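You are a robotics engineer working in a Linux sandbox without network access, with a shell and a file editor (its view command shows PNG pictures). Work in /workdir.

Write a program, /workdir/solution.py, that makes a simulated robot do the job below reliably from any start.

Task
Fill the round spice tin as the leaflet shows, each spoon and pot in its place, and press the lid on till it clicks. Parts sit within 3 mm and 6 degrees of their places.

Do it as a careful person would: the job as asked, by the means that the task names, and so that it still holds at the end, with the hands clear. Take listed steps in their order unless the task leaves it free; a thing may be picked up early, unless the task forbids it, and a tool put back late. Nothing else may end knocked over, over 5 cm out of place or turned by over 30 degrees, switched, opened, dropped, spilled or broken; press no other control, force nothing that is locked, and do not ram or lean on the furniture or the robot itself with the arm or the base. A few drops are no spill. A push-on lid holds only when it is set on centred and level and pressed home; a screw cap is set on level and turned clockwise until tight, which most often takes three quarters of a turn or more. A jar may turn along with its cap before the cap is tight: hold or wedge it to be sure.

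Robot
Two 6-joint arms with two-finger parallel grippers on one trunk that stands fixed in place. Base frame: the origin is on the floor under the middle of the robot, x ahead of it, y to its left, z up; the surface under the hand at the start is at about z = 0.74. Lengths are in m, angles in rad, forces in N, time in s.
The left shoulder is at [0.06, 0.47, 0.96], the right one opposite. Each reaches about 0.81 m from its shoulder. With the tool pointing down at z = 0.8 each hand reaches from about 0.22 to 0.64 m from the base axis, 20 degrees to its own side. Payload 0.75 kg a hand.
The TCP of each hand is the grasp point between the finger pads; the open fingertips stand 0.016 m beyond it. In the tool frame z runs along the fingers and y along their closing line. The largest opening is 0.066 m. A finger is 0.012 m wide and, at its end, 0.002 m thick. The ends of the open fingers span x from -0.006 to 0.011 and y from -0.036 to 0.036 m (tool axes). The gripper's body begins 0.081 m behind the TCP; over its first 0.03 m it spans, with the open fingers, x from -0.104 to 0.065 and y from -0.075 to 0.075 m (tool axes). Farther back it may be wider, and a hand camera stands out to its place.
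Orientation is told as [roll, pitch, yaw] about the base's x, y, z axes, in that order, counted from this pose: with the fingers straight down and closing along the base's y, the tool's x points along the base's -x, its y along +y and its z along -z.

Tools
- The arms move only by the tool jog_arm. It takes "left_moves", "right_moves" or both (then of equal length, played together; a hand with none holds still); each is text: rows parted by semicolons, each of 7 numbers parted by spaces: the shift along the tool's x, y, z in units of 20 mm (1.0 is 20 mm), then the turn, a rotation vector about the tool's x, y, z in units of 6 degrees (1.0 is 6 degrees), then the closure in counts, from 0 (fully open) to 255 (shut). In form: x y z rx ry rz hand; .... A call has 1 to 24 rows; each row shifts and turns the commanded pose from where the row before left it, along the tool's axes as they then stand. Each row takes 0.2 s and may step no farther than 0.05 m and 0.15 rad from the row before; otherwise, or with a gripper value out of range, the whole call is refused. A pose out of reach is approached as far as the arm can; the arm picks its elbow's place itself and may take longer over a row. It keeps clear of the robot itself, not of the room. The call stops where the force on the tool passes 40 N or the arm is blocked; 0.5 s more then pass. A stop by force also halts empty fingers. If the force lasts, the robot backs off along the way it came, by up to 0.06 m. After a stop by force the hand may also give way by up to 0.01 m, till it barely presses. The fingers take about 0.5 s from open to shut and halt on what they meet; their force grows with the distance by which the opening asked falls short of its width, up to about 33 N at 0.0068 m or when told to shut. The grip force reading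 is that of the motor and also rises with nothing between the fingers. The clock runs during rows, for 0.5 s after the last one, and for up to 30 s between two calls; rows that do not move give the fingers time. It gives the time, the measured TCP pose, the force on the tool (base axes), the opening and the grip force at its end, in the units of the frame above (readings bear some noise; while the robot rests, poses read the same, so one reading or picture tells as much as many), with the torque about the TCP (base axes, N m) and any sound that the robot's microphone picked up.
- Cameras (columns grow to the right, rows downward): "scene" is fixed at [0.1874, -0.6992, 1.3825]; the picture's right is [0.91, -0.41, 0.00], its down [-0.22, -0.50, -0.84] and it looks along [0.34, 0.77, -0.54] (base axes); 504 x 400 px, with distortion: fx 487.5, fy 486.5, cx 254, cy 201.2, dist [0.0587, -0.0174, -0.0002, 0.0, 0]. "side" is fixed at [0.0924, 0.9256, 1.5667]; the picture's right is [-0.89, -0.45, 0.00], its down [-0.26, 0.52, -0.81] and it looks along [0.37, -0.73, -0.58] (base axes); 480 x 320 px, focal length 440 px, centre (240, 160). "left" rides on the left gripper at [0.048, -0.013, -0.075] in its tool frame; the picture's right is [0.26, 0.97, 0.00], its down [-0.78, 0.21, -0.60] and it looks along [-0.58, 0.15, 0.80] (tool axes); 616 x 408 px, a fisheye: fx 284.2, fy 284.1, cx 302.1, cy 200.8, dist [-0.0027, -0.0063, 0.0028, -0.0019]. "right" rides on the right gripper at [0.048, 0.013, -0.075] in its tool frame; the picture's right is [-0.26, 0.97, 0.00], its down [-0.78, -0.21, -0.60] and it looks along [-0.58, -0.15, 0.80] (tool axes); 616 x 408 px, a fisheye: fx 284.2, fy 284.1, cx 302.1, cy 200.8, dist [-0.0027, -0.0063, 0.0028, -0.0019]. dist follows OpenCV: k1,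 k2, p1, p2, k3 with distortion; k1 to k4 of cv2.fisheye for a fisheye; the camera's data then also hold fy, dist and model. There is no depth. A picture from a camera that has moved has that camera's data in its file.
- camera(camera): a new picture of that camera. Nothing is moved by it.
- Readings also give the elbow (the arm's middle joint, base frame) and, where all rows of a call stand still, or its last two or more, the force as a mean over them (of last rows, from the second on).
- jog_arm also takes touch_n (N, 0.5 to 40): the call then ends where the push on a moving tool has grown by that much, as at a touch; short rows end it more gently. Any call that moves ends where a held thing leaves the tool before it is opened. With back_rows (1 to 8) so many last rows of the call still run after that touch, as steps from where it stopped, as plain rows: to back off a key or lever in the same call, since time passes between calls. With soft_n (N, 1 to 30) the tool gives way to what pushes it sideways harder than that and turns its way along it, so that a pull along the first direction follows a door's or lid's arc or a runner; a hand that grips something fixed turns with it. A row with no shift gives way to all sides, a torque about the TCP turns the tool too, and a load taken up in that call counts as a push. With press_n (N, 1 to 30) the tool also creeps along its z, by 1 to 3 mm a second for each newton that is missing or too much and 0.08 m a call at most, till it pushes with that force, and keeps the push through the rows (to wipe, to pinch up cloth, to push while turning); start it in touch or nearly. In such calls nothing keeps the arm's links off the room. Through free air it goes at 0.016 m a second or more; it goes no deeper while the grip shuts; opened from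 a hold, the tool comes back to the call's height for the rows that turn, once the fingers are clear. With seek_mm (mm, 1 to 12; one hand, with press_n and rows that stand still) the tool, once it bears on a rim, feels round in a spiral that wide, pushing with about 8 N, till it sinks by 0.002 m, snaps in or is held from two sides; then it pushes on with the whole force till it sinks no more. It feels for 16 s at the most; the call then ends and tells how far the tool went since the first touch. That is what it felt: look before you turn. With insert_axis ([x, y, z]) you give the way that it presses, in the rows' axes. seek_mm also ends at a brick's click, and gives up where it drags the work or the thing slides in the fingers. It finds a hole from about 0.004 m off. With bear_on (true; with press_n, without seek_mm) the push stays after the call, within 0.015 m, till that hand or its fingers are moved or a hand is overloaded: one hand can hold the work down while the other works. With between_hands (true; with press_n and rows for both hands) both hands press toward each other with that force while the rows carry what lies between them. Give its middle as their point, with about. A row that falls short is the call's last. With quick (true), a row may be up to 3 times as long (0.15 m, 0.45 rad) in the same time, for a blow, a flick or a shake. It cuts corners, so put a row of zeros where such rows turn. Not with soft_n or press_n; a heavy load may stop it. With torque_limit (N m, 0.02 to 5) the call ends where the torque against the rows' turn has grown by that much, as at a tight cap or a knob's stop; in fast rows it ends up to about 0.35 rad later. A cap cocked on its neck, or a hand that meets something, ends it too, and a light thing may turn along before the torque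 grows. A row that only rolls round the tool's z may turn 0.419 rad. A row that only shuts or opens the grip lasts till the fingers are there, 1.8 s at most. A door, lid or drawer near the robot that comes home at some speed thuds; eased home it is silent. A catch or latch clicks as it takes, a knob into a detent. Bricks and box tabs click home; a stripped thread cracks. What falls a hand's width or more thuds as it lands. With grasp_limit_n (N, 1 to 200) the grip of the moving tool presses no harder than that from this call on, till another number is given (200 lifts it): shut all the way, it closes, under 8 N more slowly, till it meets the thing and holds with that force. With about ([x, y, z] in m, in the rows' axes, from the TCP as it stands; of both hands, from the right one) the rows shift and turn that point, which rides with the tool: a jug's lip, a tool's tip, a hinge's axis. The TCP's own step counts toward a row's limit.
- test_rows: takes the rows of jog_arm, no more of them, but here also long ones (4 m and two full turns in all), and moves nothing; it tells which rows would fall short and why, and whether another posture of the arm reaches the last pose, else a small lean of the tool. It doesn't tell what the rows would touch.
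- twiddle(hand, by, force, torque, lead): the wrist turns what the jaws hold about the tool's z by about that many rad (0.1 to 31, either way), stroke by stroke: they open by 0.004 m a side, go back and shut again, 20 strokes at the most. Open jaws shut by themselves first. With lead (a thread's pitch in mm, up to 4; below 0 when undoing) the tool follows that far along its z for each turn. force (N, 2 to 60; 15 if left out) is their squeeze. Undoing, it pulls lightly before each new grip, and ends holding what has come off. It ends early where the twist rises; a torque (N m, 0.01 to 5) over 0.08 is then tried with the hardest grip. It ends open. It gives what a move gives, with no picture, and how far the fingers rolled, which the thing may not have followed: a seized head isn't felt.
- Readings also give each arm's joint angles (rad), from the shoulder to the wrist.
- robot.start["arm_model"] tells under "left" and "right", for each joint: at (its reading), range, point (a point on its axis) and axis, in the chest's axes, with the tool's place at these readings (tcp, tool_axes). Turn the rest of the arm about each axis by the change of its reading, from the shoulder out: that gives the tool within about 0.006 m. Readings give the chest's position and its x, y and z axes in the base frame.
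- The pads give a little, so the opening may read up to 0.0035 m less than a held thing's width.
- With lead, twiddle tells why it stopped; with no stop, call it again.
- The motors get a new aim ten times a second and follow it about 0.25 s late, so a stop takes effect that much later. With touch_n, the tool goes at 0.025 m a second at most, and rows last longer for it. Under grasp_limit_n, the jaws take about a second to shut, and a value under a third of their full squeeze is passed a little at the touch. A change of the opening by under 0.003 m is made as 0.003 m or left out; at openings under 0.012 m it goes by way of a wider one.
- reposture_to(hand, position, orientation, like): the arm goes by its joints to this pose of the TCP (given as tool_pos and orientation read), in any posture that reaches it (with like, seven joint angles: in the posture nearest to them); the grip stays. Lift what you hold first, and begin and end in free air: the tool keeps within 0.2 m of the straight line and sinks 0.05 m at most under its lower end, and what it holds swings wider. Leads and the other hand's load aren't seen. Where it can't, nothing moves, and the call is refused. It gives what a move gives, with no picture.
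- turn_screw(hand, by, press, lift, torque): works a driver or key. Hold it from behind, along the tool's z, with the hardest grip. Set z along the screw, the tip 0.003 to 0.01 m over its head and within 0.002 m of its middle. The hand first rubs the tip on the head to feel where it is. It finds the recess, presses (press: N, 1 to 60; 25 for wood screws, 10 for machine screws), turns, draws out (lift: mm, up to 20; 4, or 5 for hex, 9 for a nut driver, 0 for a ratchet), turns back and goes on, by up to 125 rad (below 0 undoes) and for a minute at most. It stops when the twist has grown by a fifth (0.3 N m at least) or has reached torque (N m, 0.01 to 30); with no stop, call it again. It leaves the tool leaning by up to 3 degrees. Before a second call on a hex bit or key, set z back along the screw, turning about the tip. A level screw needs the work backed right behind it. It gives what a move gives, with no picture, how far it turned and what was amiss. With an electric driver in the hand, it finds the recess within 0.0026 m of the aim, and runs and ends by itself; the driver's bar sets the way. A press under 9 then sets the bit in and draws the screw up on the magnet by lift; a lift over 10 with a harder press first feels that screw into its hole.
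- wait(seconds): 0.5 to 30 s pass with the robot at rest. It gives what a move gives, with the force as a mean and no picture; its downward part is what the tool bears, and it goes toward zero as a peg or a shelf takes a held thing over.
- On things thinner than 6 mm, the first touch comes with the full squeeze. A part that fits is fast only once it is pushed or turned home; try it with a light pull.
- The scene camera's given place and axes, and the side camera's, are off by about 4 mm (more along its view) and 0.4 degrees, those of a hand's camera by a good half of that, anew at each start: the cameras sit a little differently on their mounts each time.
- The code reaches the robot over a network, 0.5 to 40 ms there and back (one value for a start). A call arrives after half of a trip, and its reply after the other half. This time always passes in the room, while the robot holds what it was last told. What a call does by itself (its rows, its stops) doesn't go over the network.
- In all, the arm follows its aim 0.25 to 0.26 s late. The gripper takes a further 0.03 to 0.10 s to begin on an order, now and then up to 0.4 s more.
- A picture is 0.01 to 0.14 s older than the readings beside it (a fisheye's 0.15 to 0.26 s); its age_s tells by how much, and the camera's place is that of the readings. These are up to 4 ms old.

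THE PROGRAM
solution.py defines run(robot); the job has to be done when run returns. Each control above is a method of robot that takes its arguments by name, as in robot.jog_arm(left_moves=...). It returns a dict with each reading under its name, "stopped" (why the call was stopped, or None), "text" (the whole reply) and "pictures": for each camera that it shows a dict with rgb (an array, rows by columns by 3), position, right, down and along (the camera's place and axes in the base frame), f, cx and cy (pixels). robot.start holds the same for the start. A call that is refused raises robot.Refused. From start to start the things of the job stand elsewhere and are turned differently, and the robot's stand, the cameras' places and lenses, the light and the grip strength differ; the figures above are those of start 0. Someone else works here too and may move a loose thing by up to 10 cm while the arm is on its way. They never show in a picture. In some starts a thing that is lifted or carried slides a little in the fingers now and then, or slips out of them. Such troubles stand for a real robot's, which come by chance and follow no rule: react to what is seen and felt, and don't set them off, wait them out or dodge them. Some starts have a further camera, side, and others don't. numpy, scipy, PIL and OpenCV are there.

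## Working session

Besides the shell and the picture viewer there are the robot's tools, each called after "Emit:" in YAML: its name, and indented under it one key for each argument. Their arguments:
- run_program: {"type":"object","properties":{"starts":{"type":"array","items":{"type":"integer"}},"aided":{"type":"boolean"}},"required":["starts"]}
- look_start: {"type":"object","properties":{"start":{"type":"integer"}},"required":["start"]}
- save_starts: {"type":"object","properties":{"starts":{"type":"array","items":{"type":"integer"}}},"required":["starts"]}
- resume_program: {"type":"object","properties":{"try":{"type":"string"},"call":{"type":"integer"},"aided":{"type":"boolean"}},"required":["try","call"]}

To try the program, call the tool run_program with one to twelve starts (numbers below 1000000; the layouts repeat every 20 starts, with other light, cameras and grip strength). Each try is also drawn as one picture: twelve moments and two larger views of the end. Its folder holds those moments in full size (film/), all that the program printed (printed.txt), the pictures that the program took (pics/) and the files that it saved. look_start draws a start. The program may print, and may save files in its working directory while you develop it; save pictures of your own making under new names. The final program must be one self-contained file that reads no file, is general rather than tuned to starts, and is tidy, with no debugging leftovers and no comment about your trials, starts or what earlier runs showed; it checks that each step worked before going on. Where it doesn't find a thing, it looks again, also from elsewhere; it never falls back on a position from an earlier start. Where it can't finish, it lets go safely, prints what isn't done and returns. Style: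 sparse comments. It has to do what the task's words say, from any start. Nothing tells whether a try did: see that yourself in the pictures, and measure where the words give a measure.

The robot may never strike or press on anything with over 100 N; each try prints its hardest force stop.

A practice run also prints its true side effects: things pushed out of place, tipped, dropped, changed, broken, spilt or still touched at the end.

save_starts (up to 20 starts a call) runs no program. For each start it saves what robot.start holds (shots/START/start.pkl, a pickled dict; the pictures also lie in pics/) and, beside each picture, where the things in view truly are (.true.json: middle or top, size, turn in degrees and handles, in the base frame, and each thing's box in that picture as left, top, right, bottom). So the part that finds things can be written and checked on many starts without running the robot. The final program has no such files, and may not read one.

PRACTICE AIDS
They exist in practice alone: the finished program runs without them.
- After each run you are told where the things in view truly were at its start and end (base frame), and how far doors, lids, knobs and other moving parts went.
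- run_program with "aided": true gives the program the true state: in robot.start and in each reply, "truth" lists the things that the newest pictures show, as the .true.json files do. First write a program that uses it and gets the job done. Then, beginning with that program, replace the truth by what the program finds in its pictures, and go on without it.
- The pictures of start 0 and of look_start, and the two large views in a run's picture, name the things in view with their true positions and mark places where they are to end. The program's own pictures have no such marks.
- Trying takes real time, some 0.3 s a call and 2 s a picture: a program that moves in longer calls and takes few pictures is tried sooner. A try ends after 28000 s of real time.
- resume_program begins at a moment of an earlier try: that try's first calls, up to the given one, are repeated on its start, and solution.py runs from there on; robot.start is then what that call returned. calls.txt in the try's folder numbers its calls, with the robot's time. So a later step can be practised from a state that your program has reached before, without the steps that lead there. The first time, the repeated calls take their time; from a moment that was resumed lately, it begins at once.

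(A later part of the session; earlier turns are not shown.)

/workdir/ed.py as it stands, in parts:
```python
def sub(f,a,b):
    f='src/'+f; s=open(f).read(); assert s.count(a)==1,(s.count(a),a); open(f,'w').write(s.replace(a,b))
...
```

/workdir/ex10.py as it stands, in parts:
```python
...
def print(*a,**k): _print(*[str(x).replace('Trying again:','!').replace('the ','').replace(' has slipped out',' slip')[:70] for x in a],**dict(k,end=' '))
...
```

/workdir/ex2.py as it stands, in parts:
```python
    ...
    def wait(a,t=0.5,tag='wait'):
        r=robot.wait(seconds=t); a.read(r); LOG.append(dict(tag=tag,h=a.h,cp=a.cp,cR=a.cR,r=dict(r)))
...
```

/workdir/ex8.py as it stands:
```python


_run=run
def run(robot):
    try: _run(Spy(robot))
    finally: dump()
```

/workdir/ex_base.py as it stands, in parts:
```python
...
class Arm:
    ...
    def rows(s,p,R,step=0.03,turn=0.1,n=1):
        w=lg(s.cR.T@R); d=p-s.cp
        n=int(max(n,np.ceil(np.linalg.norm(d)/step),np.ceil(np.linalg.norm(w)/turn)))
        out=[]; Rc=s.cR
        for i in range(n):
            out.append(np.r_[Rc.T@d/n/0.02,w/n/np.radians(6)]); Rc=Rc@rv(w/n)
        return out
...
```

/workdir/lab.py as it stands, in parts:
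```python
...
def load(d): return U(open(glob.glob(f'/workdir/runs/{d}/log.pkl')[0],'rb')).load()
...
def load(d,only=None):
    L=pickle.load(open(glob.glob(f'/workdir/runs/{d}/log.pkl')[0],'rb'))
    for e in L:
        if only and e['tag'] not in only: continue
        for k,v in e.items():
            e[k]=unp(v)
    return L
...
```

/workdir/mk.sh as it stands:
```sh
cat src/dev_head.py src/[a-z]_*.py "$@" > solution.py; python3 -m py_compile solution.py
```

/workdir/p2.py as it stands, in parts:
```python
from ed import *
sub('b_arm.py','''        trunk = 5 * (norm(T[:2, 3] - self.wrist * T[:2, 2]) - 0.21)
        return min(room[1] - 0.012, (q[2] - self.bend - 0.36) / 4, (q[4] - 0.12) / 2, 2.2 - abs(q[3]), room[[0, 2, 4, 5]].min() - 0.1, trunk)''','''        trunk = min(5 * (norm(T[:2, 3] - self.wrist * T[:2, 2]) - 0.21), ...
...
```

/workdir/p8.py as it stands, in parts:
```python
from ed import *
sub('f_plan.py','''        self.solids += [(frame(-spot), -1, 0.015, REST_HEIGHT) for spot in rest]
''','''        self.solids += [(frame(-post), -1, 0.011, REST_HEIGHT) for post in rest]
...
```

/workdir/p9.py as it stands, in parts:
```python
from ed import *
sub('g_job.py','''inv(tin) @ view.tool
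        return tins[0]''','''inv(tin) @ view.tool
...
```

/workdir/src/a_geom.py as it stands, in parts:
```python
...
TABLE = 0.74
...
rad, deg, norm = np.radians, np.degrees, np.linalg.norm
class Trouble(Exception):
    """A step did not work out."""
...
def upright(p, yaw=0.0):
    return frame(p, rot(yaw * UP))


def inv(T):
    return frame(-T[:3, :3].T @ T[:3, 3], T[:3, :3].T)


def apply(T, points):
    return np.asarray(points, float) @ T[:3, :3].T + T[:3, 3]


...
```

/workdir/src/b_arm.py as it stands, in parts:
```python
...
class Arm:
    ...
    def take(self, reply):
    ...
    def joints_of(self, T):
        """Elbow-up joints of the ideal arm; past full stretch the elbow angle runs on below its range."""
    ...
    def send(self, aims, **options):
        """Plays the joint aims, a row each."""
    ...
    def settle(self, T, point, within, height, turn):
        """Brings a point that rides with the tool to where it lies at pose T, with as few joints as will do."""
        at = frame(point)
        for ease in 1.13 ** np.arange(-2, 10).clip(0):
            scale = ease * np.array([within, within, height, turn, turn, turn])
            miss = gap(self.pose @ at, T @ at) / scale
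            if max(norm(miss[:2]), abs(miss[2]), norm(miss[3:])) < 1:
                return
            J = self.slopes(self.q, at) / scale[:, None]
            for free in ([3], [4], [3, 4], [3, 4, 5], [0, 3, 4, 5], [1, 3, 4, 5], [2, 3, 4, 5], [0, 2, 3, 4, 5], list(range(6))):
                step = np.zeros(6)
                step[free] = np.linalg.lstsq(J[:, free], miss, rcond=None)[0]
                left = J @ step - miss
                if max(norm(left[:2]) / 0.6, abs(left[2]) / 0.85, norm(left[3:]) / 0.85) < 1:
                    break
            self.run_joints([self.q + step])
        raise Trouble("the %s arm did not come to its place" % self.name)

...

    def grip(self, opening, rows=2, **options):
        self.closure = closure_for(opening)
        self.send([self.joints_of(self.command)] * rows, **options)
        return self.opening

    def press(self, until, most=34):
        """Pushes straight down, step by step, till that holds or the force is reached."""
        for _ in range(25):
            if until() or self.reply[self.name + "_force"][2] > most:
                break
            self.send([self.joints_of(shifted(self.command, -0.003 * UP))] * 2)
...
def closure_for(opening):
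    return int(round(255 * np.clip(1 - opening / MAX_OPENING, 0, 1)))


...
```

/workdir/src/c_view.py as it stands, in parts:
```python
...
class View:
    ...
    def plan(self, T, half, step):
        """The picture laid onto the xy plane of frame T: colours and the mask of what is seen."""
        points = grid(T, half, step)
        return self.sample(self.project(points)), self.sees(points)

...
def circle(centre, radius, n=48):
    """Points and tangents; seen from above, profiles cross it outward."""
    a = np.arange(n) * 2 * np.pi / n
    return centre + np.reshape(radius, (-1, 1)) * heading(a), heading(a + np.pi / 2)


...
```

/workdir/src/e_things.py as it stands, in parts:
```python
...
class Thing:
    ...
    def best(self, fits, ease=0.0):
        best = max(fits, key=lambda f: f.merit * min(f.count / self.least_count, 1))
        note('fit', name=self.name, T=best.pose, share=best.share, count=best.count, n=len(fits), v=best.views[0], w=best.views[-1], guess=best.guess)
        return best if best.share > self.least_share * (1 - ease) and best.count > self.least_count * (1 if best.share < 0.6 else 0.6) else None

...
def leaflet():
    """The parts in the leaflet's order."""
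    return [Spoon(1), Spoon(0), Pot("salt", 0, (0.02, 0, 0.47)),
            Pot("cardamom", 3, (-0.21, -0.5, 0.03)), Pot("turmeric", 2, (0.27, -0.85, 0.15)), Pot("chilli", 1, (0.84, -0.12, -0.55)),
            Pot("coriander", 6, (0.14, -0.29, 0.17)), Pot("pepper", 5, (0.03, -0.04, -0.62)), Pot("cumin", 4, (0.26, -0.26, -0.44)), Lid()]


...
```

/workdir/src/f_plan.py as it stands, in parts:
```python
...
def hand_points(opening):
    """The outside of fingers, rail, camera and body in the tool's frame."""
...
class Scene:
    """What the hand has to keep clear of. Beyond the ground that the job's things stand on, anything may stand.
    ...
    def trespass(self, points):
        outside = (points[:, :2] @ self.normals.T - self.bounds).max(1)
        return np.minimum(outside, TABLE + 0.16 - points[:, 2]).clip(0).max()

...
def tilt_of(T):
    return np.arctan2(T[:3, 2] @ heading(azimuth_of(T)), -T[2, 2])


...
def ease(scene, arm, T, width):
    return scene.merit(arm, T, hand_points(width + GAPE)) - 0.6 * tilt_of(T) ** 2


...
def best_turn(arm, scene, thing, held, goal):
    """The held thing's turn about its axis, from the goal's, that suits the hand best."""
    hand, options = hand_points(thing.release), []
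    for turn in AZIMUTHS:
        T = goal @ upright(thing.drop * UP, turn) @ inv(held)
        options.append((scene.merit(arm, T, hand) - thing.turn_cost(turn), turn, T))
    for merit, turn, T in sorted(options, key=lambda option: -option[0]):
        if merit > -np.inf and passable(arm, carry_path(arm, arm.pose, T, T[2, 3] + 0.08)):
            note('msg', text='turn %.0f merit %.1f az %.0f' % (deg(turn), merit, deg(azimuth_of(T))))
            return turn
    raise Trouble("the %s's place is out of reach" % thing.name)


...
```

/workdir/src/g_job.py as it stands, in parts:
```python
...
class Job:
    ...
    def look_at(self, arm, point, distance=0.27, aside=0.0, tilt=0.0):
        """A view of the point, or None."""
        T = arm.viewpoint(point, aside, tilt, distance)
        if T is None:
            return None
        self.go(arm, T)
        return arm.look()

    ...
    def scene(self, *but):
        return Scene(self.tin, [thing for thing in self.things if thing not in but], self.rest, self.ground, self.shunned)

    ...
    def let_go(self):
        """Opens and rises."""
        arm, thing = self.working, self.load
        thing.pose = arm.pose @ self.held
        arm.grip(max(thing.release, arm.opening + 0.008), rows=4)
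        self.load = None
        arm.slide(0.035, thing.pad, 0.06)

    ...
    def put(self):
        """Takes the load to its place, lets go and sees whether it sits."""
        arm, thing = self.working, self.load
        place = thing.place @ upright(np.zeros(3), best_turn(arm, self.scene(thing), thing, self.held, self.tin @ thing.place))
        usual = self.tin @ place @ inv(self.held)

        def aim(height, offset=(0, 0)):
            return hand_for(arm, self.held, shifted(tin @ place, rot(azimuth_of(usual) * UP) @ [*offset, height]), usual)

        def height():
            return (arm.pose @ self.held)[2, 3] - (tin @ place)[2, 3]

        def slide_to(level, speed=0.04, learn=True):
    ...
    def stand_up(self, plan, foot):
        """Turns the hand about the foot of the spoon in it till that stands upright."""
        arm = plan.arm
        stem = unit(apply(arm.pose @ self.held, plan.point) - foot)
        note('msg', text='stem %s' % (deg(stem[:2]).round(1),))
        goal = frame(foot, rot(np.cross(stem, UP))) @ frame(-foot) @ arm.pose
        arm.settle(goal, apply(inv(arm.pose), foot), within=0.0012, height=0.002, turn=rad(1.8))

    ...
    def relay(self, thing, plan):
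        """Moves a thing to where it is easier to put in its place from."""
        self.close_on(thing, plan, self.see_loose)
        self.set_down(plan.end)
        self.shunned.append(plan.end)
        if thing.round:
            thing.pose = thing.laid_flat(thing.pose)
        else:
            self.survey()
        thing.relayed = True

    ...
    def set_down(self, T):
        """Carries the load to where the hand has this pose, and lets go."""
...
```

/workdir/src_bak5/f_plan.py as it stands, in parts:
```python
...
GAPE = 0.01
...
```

View /workdir/runs/035_start70/film.png

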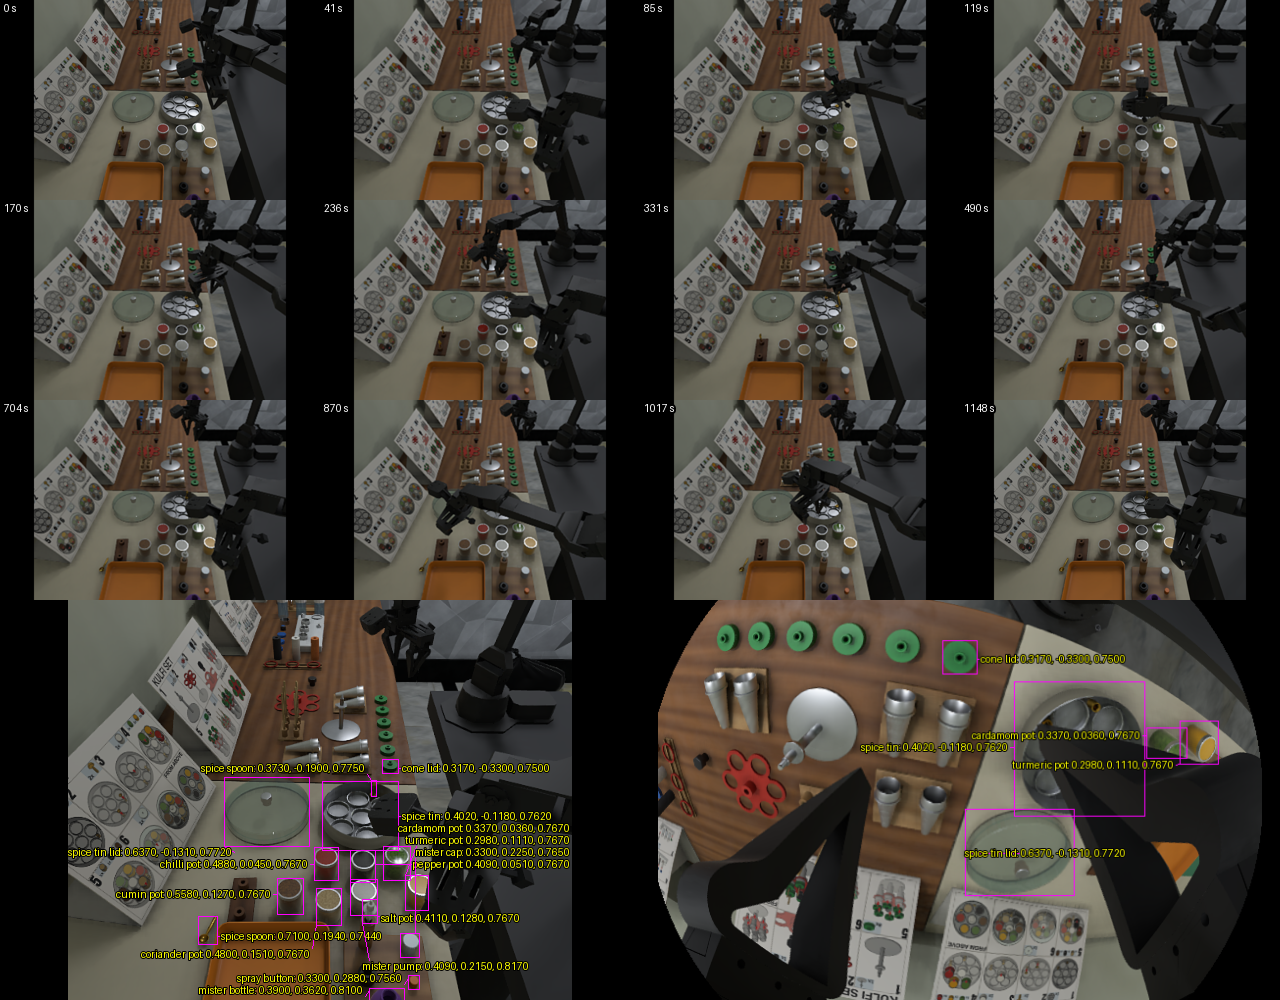

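```bash
cd /workdir; cat an89.py; cat > an95.py <<'E'
from lv import *
import glob
run=sys.argv[1]
L=load(run,['x'])
calls=[(i,e) for i,e in enumerate(L) if e['tag']=='call']
for k,(i,e) in enumerate(calls):
    r=e['r']
    if r.get('stopped'):
        h='left' if 'left_moves' in e['kw'] else 'right'
        ctx=[x for x in L[max(0,i-14):i] if x['tag'] in('gripped','plan','down','msg')][-2:]
        print(run,'#',e['n'],h,r['stopped'][11:60],[(x['tag'],x.get('name',x.get('text',''))) for x in ctx])
        for _,c in calls[k-2:k+1]:
            if c['name']=='jog_arm':
                hh='left' if 'left_moves' in c['kw'] else 'right'; rows=np.array([[float(v) for v in x.split()] for x in c['kw'][hh+'_moves'].split(';')])
                print('     ',c['n'],len(rows),'sum',rows[:,:6].sum(0).round(2),'cl',rows[0,6],c['kw'].get('grasp_limit_n'),'open',c['r'][hh+'_opening'],'gf',c['r'][hh+'_gripper_force'],'pos',np.array(c['r'][hh+'_tool_pos']),c['r'][hh+'_force'])
            else: print('     ',c['n'],c['name'])
E
for r in 035_start69 035_start70 035_start74 034_start63 034_start65 034_start68; do python3 an95.py $r; done
```

```text
import pickle,sys,numpy as np
for run in sys.argv[1:]:
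    try: L=pickle.load(open(run+'/log.pkl','rb'))
    except Exception: continue
    g=None; last={}; n=0; out=[]
    for e in L:
        if e['tag']=='gripped': g=(e['name'],n,e['opening'],t); 
        if e['tag']=='call':
            n=e['n']; r=e['r']; t=r.get('time',0)
            if 'left the tool' in str(r.get('stopped')):
                h='left' if 'left_moves' in e['kw'] else 'right'; out.append('%s op%.0f +%d calls %.0fs at %s'%(g[0],1e3*g[2],n-g[1],t-g[3],(100*np.array(r[h+'_tool_pos'])).round()))
    print(run[5:],'; '.join(out),end=' | ' if not out else '\n')
035_start69 # 329 left row 2 (left hand): the force on the tool passed i [('msg', 'assign lid [0.54]'), ('plan', 'relay')]
      327 wait
      328 camera
      329 2 sum [ 0.16  0.05  0.31 -0.05  0.25  0.13] cl 21.0 None open 0.0609 gf 0.1 pos [0.44 0.14 0.8 ] [-1.3, 2.6, 4.5]
035_start70 # 119 left row 1 (left hand): the held thing left the tool;  [('plan', 'spoon')]
      117 camera
      118 2 sum [-0.16 -0.26  0.15 -0.07 -0.07  0.19] cl 139.0 None open 0.0301 gf 0.1 pos [0.66 0.13 0.8 ] [-1.0, 0.3, 2.7]
      119 12 sum [0. 0. 0. 0. 0. 0.] cl 255.0 5 open 0.0043 gf 8.6 pos [0.66 0.13 0.8 ] [0.7, 0.7, 3.1]
035_start74 # 215 left row 12 (left hand): the held thing left the tool; []
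      213 2 sum [-0.16  0.03 -0.   -0.03 -0.15  0.  ] cl 139.0 None open 0.0304 gf 0.1 pos [0.66 0.08 0.8 ] [-11.1, 7.3, 3.4]
      214 2 sum [-0.05 -0.05 -0.    0.05 -0.04 -0.1 ] cl 139.0 None open 0.0304 gf 0.0 pos [0.66 0.08 0.8 ] [-5.0, 3.6, 2.0]
      215 12 sum [0. 0. 0. 0. 0. 0.] cl 255.0 5 open 0.0052 gf 7.0 pos [0.66 0.08 0.8 ] [5.2, -4.4, -0.8]
035_start74 # 433 left row 2 (left hand): the force on the tool passed i [('gripped', 'salt pot')]
      431 6 sum [ 1.43  0.22  1.17 -0.12 -0.1   0.11] cl 255.0 None open 0.0484 gf 32.9 pos [0.41 0.12 0.86] [-11.3, 7.7, 25.8]
      432 2 sum [ 0.68 -0.3   0.13  0.26  0.4  -0.16] cl 255.0 None open 0.0484 gf 33.3 pos [0.41 0.12 0.86] [-7.6, 8.0, 33.0]
      433 2 sum [ 0.24 -0.15  0.08  0.14  0.09 -0.07] cl 255.0 None open 0.0484 gf 32.8 pos [0.41 0.13 0.86] [-2.3, 2.8, 4.5]
035_start74 # 512 left row 2 (left hand): the force on the tool passed i [('gripped', 'salt pot')]
      510 6 sum [ 1.64  0.15  1.11 -0.11 -0.08  0.01] cl 255.0 None open 0.0488 gf 33.1 pos [0.41 0.12 0.86] [-13.2, 6.8, 28.9]
      511 2 sum [ 0.62 -0.09  0.14  0.06  0.33 -0.09] cl 255.0 None open 0.0488 gf 32.9 pos [0.41 0.12 0.86] [-10.8, 5.6, 34.0]
      512 2 sum [ 0.18 -0.03  0.05  0.03  0.1  -0.07] cl 255.0 None open 0.0488 gf 33.1 pos [0.41 0.12 0.86] [-2.5, 0.9, 4.4]
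035_start74 # 574 left row 5 (left hand): the held thing left the tool;  [('gripped', 'salt pot')]
      572 7 sum [ 0.7   0.04 -2.12 -0.17 -0.23 -0.04] cl 255.0 None open 0.0484 gf 32.9 pos [0.39 0.12 0.79] [3.9, -4.5, -6.6]
      573 24 sum [  2.36   0.05  -2.92  -0.5  -10.86  -0.83] cl 255.0 None open 0.0484 gf 32.9 pos [0.4  0.12 0.87] [2.0, -1.4, 2.3]
      574 10 sum [-0.02  0.35 -0.16 -0.52 -2.58 -0.05] cl 255.0 None open 0.0 gf 20.5 pos [0.4  0.13 0.87] [-1.0, 1.0, -0.5]
035_start74 # 856 right row 2 (right hand): the force on the tool passed  []
      854 2 sum [ 0.11 -0.01  0.13  0.03  0.02  0.  ] cl 21.0 None open 0.062 gf 3.6 pos [ 0.38 -0.21  0.78] [-10.0, -9.7, 35.6]
      855 2 sum [ 0.11  0.04  0.1  -0.02  0.04 -0.  ] cl 21.0 None open 0.0608 gf 0.0 pos [ 0.39 -0.2   0.78] [-6.3, -2.2, 31.2]
      856 2 sum [ 0.13  0.2   0.24 -0.14  0.47  0.22] cl 21.0 None open 0.0608 gf 0.0 pos [ 0.39 -0.2   0.78] [0.9, 0.1, 0.4]
035_start74 # 1129 right row 2 (right hand): the held thing left the tool; [('gripped', 'spoon'), ('msg', 'stem [-2.7 -3.3]')]
      1127 2 sum [-0.21 -0.32 -0.71  0.37 -0.3   0.03] cl 139.0 None open 0.0296 gf 0.0 pos [ 0.34 -0.2   0.81] [5.2, 4.6, -2.4]
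      1128 12 sum [0. 0. 0. 0. 0. 0.] cl 255.0 5 open 0.0072 gf 4.9 pos [ 0.34 -0.2   0.82] [4.9, 4.4, 0.4]
      1129 2 sum [-0.16 -0.19  0.43 -0.48  0.73  0.01] cl 255.0 None open 0.0 gf 10.6 pos [ 0.35 -0.2   0.82] [-0.5, -1.1, -0.3]
035_start74 # 1180 right row 4 (right hand): the held thing left the tool; []
      1178 2 sum [-0.02 -0.02 -0.    0.02 -0.02  0.  ] cl 139.0 None open 0.0288 gf 0.0 pos [ 0.34 -0.2   0.81] [-3.3, -2.1, 2.4]
      1179 2 sum [-0.15 -0.2  -0.7   0.24 -0.24  0.07] cl 139.0 None open 0.0288 gf 0.0 pos [ 0.34 -0.2   0.81] [2.9, 4.1, -4.2]
      1180 12 sum [0. 0. 0. 0. 0. 0.] cl 255.0 5 open 0.0 gf 10.2 pos [ 0.35 -0.19  0.82] [-1.2, 0.2, 0.6]
034_start63 # 493 right row 4 (right hand): the held thing left the tool; [('down', 'spoon')]
      491 wait
      492 camera
      493 5 sum [-0.16  0.04  0.18 -0.02 -0.03 -0.03] cl 255.0 None open 0.0 gf 21.9 pos [ 0.34 -0.14  0.8 ] [-1.0, -0.3, -0.1]
034_start63 # 614 right row 15 (right hand): the held thing left the tool [('gripped', 'salt pot'), ('msg', 'turn 170 merit -0.9 az 153')]
      612 5 sum [0. 0. 0. 0. 0. 0.] cl 255.0 200 open 0.0486 gf 30.0 pos [0.39 0.15 0.79] [-5.1, -10.2, 2.6]
      613 7 sum [-1.98 -0.12 -1.97 -0.02 -0.34  0.02] cl 255.0 None open 0.0486 gf 29.7 pos [0.39 0.15 0.81] [5.3, 12.0, -6.4]
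      614 24 sum [ 7.95 -0.06 -7.28 -7.94  0.42 -9.77] cl 255.0 None open 0.0 gf 23.5 pos [0.41 0.04 0.87] [-3.5, -3.0, -0.1]
034_start65 # 284 left row 2 (left hand): the held thing left the tool;  [('gripped', 'spoon')]
      282 5 sum [-0.3  -0.06 -0.18  0.05 -0.2  -0.2 ] cl 139.0 None open 0.0304 gf 0.1 pos [0.59 0.07 0.77] [4.2, -2.6, 10.4]
      283 5 sum [0. 0. 0. 0. 0. 0.] cl 255.0 200 open 0.0042 gf 26.6 pos [0.59 0.07 0.77] [4.4, -3.5, 9.0]
      284 7 sum [-1.77 -0.35 -2.63  0.26 -0.37 -0.09] cl 255.0 None open 0.0 gf 18.1 pos [0.58 0.07 0.76] [-1.0, 1.2, -0.7]
034_start68 # 390 right row 15 (right hand): the held thing left the tool [('msg', 'the spoon was not seen in the hand')]
      388 wait
      389 10 sum [ 1.59  0.13 -2.34 -0.32 -0.52 -0.06] cl 255.0 None open 0.0162 gf 33.0 pos [ 0.33 -0.12  0.88] [1.9, 2.2, -4.1]
      390 18 sum [ 1.63 -2.26 -3.11  1.53 -5.67 -5.1 ] cl 255.0 None open 0.0 gf 22.5 pos [ 0.35 -0.15  0.95] [-3.7, -4.5, -3.2]
```

```bash
cd /workdir; cat > an96.py <<'E'
from an87 import *
run=sys.argv[1]
L=load(run,['x']); ground=[]; things=leaflet(); n=0; out=[]
for i,e in enumerate(L):
    if e['tag']=='call': n=e['n']
    if e['tag']=='calib': tin=e['tin']; ground+=list(circle(tin[:3,3],.1,16)[0])
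    if e['tag']=='found':
        for t,T in zip(things,e['poses'].values()):
            if T is not None: ground+=list(circle(apply(T,t.middle),t.solids[0][2]+.005,16)[0])
    if e['tag']=='plan':
        sc=Scene(tin,[],[],ground); H=hand_points(.05)
        def tp(T):
            P=apply(T,H); o=(P[:,:2]@sc.normals.T-sc.bounds).max(1); v=np.minimum(o,TABLE+.16-P[:,2]).clip(0); k=v.argmax()
            return '%.0f'%(1e3*v[k])+('@%.0f,%.0f,%.0f'%tuple(100*P[k]) if v[k]>.03 else '')
        out.append('#%d %s%s %s/%s'%(n,e['name'][:3],e['h'][0].upper(),tp(e['start']),tp(e['end'])))
print(run,'; '.join(out))
F=np.array([e['r'][('left' if 'left_moves' in e['kw'] else 'right')+'_force'][2] for e in L if e['tag']=='call' and e['name']=='jog_arm'])
print('   Fz top',np.sort(F[:-16])[::-1][:14])
E
for r in 035_start69 035_start71 035_start72 035_start73 035_start74 034_start63 034_start66; do python3 an96.py $r; done
```

```text
035_start69 #106 spoL 82@61,23,80/34@28,-11,84; #173 squR 32@32,-20,86/32@32,-20,86; #199 spoL 56@65,20,84/43@27,-4,83; #268 salL 22/0; #321 relL 70@53,23,83/3; #369 relL 60@44,22,83/66@25,17,82; #384 salL 9/0; #428 salL 47@32,20,83/0; #460 carR 15/0; #516 relL 46@25,8,85/43@26,-3,85; #534 relL 0/8; #551 carR 4/0; #592 turR 37@26,10,86/0; #621 chiR 0/23; #649 corL 0/53@27,-14,84; #649 relL 8/0; #671 corR 20/30@35,-22,87; #708 pepR 0/23; #743 cumL 1/0; #788 squR 37@28,-14,86/37@28,-14,86; #836 lidR 33@63,-18,86/1; #886 lidR 0/0; #929 lidR 0/0
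   Fz top [34.3 18.  17.5 17.3 16.  15.9 15.9 15.3 15.2 12.7 12.3 11.2 10.   7.3]
035_start71 #105 spoL 85@58,25,80/19; #127 spoL 40@65,20,86/34@25,-2,84; #163 squR 34@28,-18,86/34@28,-18,86; #187 spoL 40@65,20,86/35@25,-2,84; #256 salL 7/0; #290 carR 1/0; #322 turR 37@24,9,86/0; #356 chiR 0/30; #356 relL 0/0; #376 chiR 16/33@37,-24,87; #408 corL 0/51@24,-11,84; #408 relL 0/0; #429 corR 7/31@30,-21,87; #485 relL 42@28,19,86/0; #504 corR 41@24,10,85/30@30,-21,87; #539 pepL 0/27; #597 pepR 4/29; #633 cumL 18/0; #687 lidR 42@59,-19,84/1
   Fz top [7.4 6.4 4.6 4.6 4.5 4.4 4.3 4.1 4.1 4.1 4.1 4.1 4.  4. ]
035_start72 #106 spoL 86@68,22,81/23; #115 spoL 32@65,18,84/56@24,-7,83; #150 squR 34@30,-22,86/34@30,-22,86; #173 spoL 32@65,18,84/56@24,-7,83; #242 salL 17/0; #296 carR 1/0; #336 turR 37@26,6,84/0; #366 chiR 0/32@35,-25,87; #418 chiR 0/31@36,-25,87; #453 corL 0/37@26,-10,86; #453 relL 0/0; #471 corR 12/37@27,-20,86; #507 pepR 0/31@26,-12,87; #541 cumL 23/0; #597 relL 22/0; #615 cumL 0/0; #661 squR 37@26,-16,85/37@26,-16,85; #695 lidR 41@60,-19,84/1
   Fz top [7.1 6.2 5.7 5.  4.7 4.6 4.6 4.5 4.4 4.3 4.3 4.3 4.2 4.2]
035_start73 #107 spoL 86@66,22,81/8; #126 spoL 21/43@25,-5,83; #162 squR 32@30,-20,86/32@30,-20,86; #185 spoL 21/43@25,-5,83; #247 salR 0/11; #282 carR 7/0; #333 relR 0/0; #354 carR 0/0; #396 carR 19/0; #444 turR 40@25,7,84/0; #475 chiR 0/0; #508 corL 0/51@25,-13,84; #508 relL 8/0; #527 corR 28/28; #583 relL 63@28,22,82/0; #603 corL 0/51@25,-14,84; #652 pepR 0/29; #685 cumL 0/0; #731 lidR 34@62,-18,86/3
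   Fz top [9.7 6.2 5.2 5.2 5.  5.  4.7 4.6 4.5 4.5 4.4 4.3 4.3 4.1]
035_start74 #109 spoL 89@59,26,79/33@25,-12,84; #135 spoL 33@63,20,86/38@24,-6,84; #177 squR 33@28,-21,86/33@28,-21,86; #202 spoL 33@63,20,86/38@24,-6,84; #256 spoL 9/38@24,-6,83; #324 squR 37@25,-10,86/37@25,-10,86; #345 salL 2/0; #399 relL 23/33@38,21,86; #417 relL 0/81@33,25,82; #495 relL 0/81@33,25,82; #559 relL 0/81@33,25,82; #612 salL 5/0; #676 carR 20/0; #724 turR 36@23,9,86/0; #763 chiR 0/28; #763 relL 0/3; #786 chiR 16/33@38,-27,87; #841 relR 86@39,-32,81/0; #895 relR 11/50@23,-3,85; #926 relL 0/63@28,22,83; #948 chiR 0/52@32,-27,84; #981 corL 0/51@23,-14,84; #981 relL 0/0; #1004 corR 17/29; #1036 pepR 0/25; #1067 cumL 14/0; #1119 squR 31@28,-22,87/31@28,-22,87; #1167 squR 31@28,-22,87/31@28,-22,87; #1218 squR 32@29,-23,86/32@29,-23,86; #1255 lidR 34@59,-19,84/1
   Fz top [35.6 34.  33.  31.4 31.2 30.7 28.9 26.6 26.3 25.9 25.8 25.7 25.5 24.8]
034_start63 #113 spoL 82@68,23,82/21; #136 spoL 47@66,19,84/49@25,-7,83; #179 spoL 38@64,19,84/21; #240 squR 33@32,-22,86/33@32,-22,86; #264 proL 41@60,21,85/0; #319 spoR 53@43,-26,81/2; #399 proR 37@30,-20,85/0; #449 spoR 63@47,-26,82/1; #532 squR 42@28,-17,85/42@28,-17,85; #556 squR 49@25,-13,85/49@25,-13,85; #578 squR 49@25,-13,85/49@25,-13,85; #602 salR 0/18; #651 relL 0/51@42,24,85; #666 relL 0/72@34,24,82; #709 relL 1/64@47,25,82; #738 salR 0/8; #781 salR 0/28; #815 carR 10/0; #846 turR 44@23,6,84/0; #884 chiR 0/0; #919 corL 0/46@25,-12,84; #919 relL 2/0; #940 corR 19/47@27,-20,85; #972 pepR 0/28; #1119 pepL 0/46@24,-9,85; #1160 cumL 14/0; #1207 squR 46@25,-12,85/46@25,-12,85; #1243 lidR 32@61,-18,87/6
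   Fz top [24.1 23.5 22.7 18.6 18.4 18.3 17.6 16.6 15.7 15.7 15.3 15.1 15.1 14.8]
034_start66 #108 spoL 68@67,23,82/42@27,-10,86; #120 spoL 13/20; #159 squR 32@30,-17,86/32@30,-17,86; #188 squR 33@30,-18,86/33@30,-18,86; #215 spoL 13/20; #273 spoL 12/30; #319 spoL 0/20; #427 squR 22/22; #449 squR 20/20; #472 squR 37@28,-14,86/37@28,-14,86; #495 squR 40@27,-9,85/40@27,-9,85; #521 squR 39@27,-11,85/39@27,-11,85; #548 salL 0/1; #580 carR 11/0; #611 turR 38@26,12,86/0; #646 chiR 0/38@31,-20,84; #646 relL 0/0; #666 chiR 16/33@39,-24,87; #701 corL 3/56@26,-11,84; #701 relL 2/0; #724 corR 15/37@28,-15,86; #755 pepL 0/27; #791 cumL 7/0; #833 lidR 34@63,-18,86/2
   Fz top [6.  5.3 5.2 4.8 4.5 4.4 4.2 4.2 4.2 4.1 4.1 4.  4.  4. ]
```

```bash
cd /workdir; cat > e4.py <<'E'
from ed import *
sub('b_arm.py','''    def grip(self, opening, rows=2, **options):
        self.closure = closure_for(opening)
        self.send([self.joints_of(self.command)] * rows, **options)
        return self.opening
''','''    def grip(self, opening, rows=2, **options):
        """A thing that turns between the fingers may be told as lost; the opening shows whether it is."""
        self.closure = closure_for(opening)
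        try:
            self.send([self.joints_of(self.command)] * rows, **options)
        except Trouble as stop:
            if "left the tool" not in str(stop):
                raise
            self.take(self.robot.wait(seconds=1))
''')
sub('b_arm.py','''                return
            J = self.slopes''','''                return
            if self.reply[self.name + "_force"][2] > 20:
                raise Trouble("the %s hand met something" % self.name)
            J = self.slopes''')
sub('g_job.py','''        arm.settle(goal, apply(inv(arm.pose), foot), within=0.0012, height=0.002, turn=rad(1.8))''','''        if not arm.adrift:
            arm.settle(goal, apply(inv(arm.pose), foot), within=0.0012, height=0.002, turn=rad(1.8))''')
sub('g_job.py','''        self.set_down(plan.end)
        self.shunned.append(plan.end)
''','''        self.shunned.append(plan.end)
        self.set_down(plan.end)
''')
sub('g_job.py','''        place = thing.place @ upright(np.zeros(3), best_turn(arm, self.scene(thing), thing, self.held, self.tin @ thing.place))
''','''        turn = best_turn(arm, self.scene(thing), thing, self.held, self.tin @ thing.place)
        if turn is None:
            self.shunned.append(self.source)
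            if norm((arm.pose - self.source)[:3, 3]) < 0.015:
                self.let_go()
            raise Trouble("the %s's place is out of reach" % thing.name)
        place = thing.place @ upright(np.zeros(3), turn)
''')
sub('f_plan.py','''    raise Trouble("the %s's place is out of reach" % thing.name)
''','''    return None
''')
sub('f_plan.py','that suits the hand best."""\n    hand, options','that suits the hand best, or None."""\n    hand, options')
sub('f_plan.py','''    return scene.merit(arm, T, hand_points(width + GAPE)) - 0.6 * tilt_of(T) ** 2
''','''    hand = hand_points(width + GAPE)
    merit = scene.merit(arm, T, hand)
    return merit - 0.6 * tilt_of(T) ** 2 - (scene.trespass(apply(T, hand)) / 0.03) ** 2 if merit > -np.inf else merit
''')
E
python3 e4.py; grep -n "\.grip(" src/g_job.py; sh mk.sh ex8.py; cat an75.py | head -50
```

```text
309:        arm.grip(0, rows=5 if force > 8 else 12, grasp_limit_n=force)
323:        arm.grip(max(thing.release, arm.opening + 0.008), rows=4)
472:        arm.grip(0, rows=4)
499:                arm.grip(arm.opening + 0.012, rows=4)
from an58 import *
def chain(arms,tin,things,ground,rest,th):
    out=''
    for k in range(4):
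        sc=Scene(tin,[t for t in things if t is not th],rest,ground); pot=isinstance(th,Pot); fallen=not stands(th.pose)
        p=None if pot and fallen else best_grip(arms,sc,th,tin@th.place)
        if p and (p.merit>-12 or k): return out+' D%s%.1f(%d>%d)'%(p.arm.name[0],p.merit,deg(tilt_of(p.start)),deg(tilt_of(p.end)))
        d=p; p=(best_relay if pot else best_prop)(arms,sc,th)
        if d and not p: return out+' d%.1f'%d.merit
        if not p: return out+' NONE%d'%len(loose_plans(arms,sc,th))
        T=p.end@inv(p.start)@th.pose; out+=' R%s%.1f(%d>%d l%d)'%(p.arm.name[0],p.merit,deg(tilt_of(p.start)),deg(tilt_of(p.end)),deg(lean_of(T))); th.pose=th.laid_flat(T) if pot else T
    return out+' LOOP'
def body(th): return apply(th.pose,np.vstack([circle(np.array([x,y,z]),r,12)[0] for x,y,r,top in th.solids for z in np.linspace(0,top,4)]))
if __name__=='__main__':
  kind=sys.argv[1]; rng=np.random.default_rng(1)
  for s in range(int(sys.argv[2]),20,int(sys.argv[3])):
    arms,tin,things,ground=setup(s); feet=[t.pose[:3,3]-.008*UP for t in things[:2] if t.pose is not None]
    rest=feet if len(feet)==2 else []
    i=0 if kind[0]=='s' else rng.integers(2,9); th=things[i]
    if th.pose is None: continue
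    for t in things[:i]: t.pose=tin@t.place
    home=th.pose[:3,3].copy(); sc=Scene(tin,[t for t in things if t is not th],rest,ground); intin=kind[-1]=='t'
    for _ in range(5000):
        p=(tin@th.place)[:3,3]+rng.normal(0,.03,3) if intin else home+rng.uniform()*(tin[:3,3]-home)+rng.normal(0,.03,3)
        lean=rad(90) if not intin else rad(rng.choice([34,63,72,90,107,180])) if i else rad(rng.choice([77,90,105]))
        th.pose=shifted(th.resting(rot(rng.uniform(0,6.3)*UP)@rot([lean,0,0]),p),intin*rng.uniform(.003,.015)*UP)
        if sc.clearance(body(th),intin)>-.001 and intin==(norm((th.pose-tin)[:2,3])<.1): break
    else: continue
    t0=time.time(); print(s,th.name[:4],(100*th.pose[:2,3]).round(),'l%d dir %d'%(deg(lean),deg(np.arctan2(th.pose[1,2],th.pose[0,2]))),chain(arms,tin,things,ground,rest,th),'%ds'%(time.time()-t0),flush=True)
```

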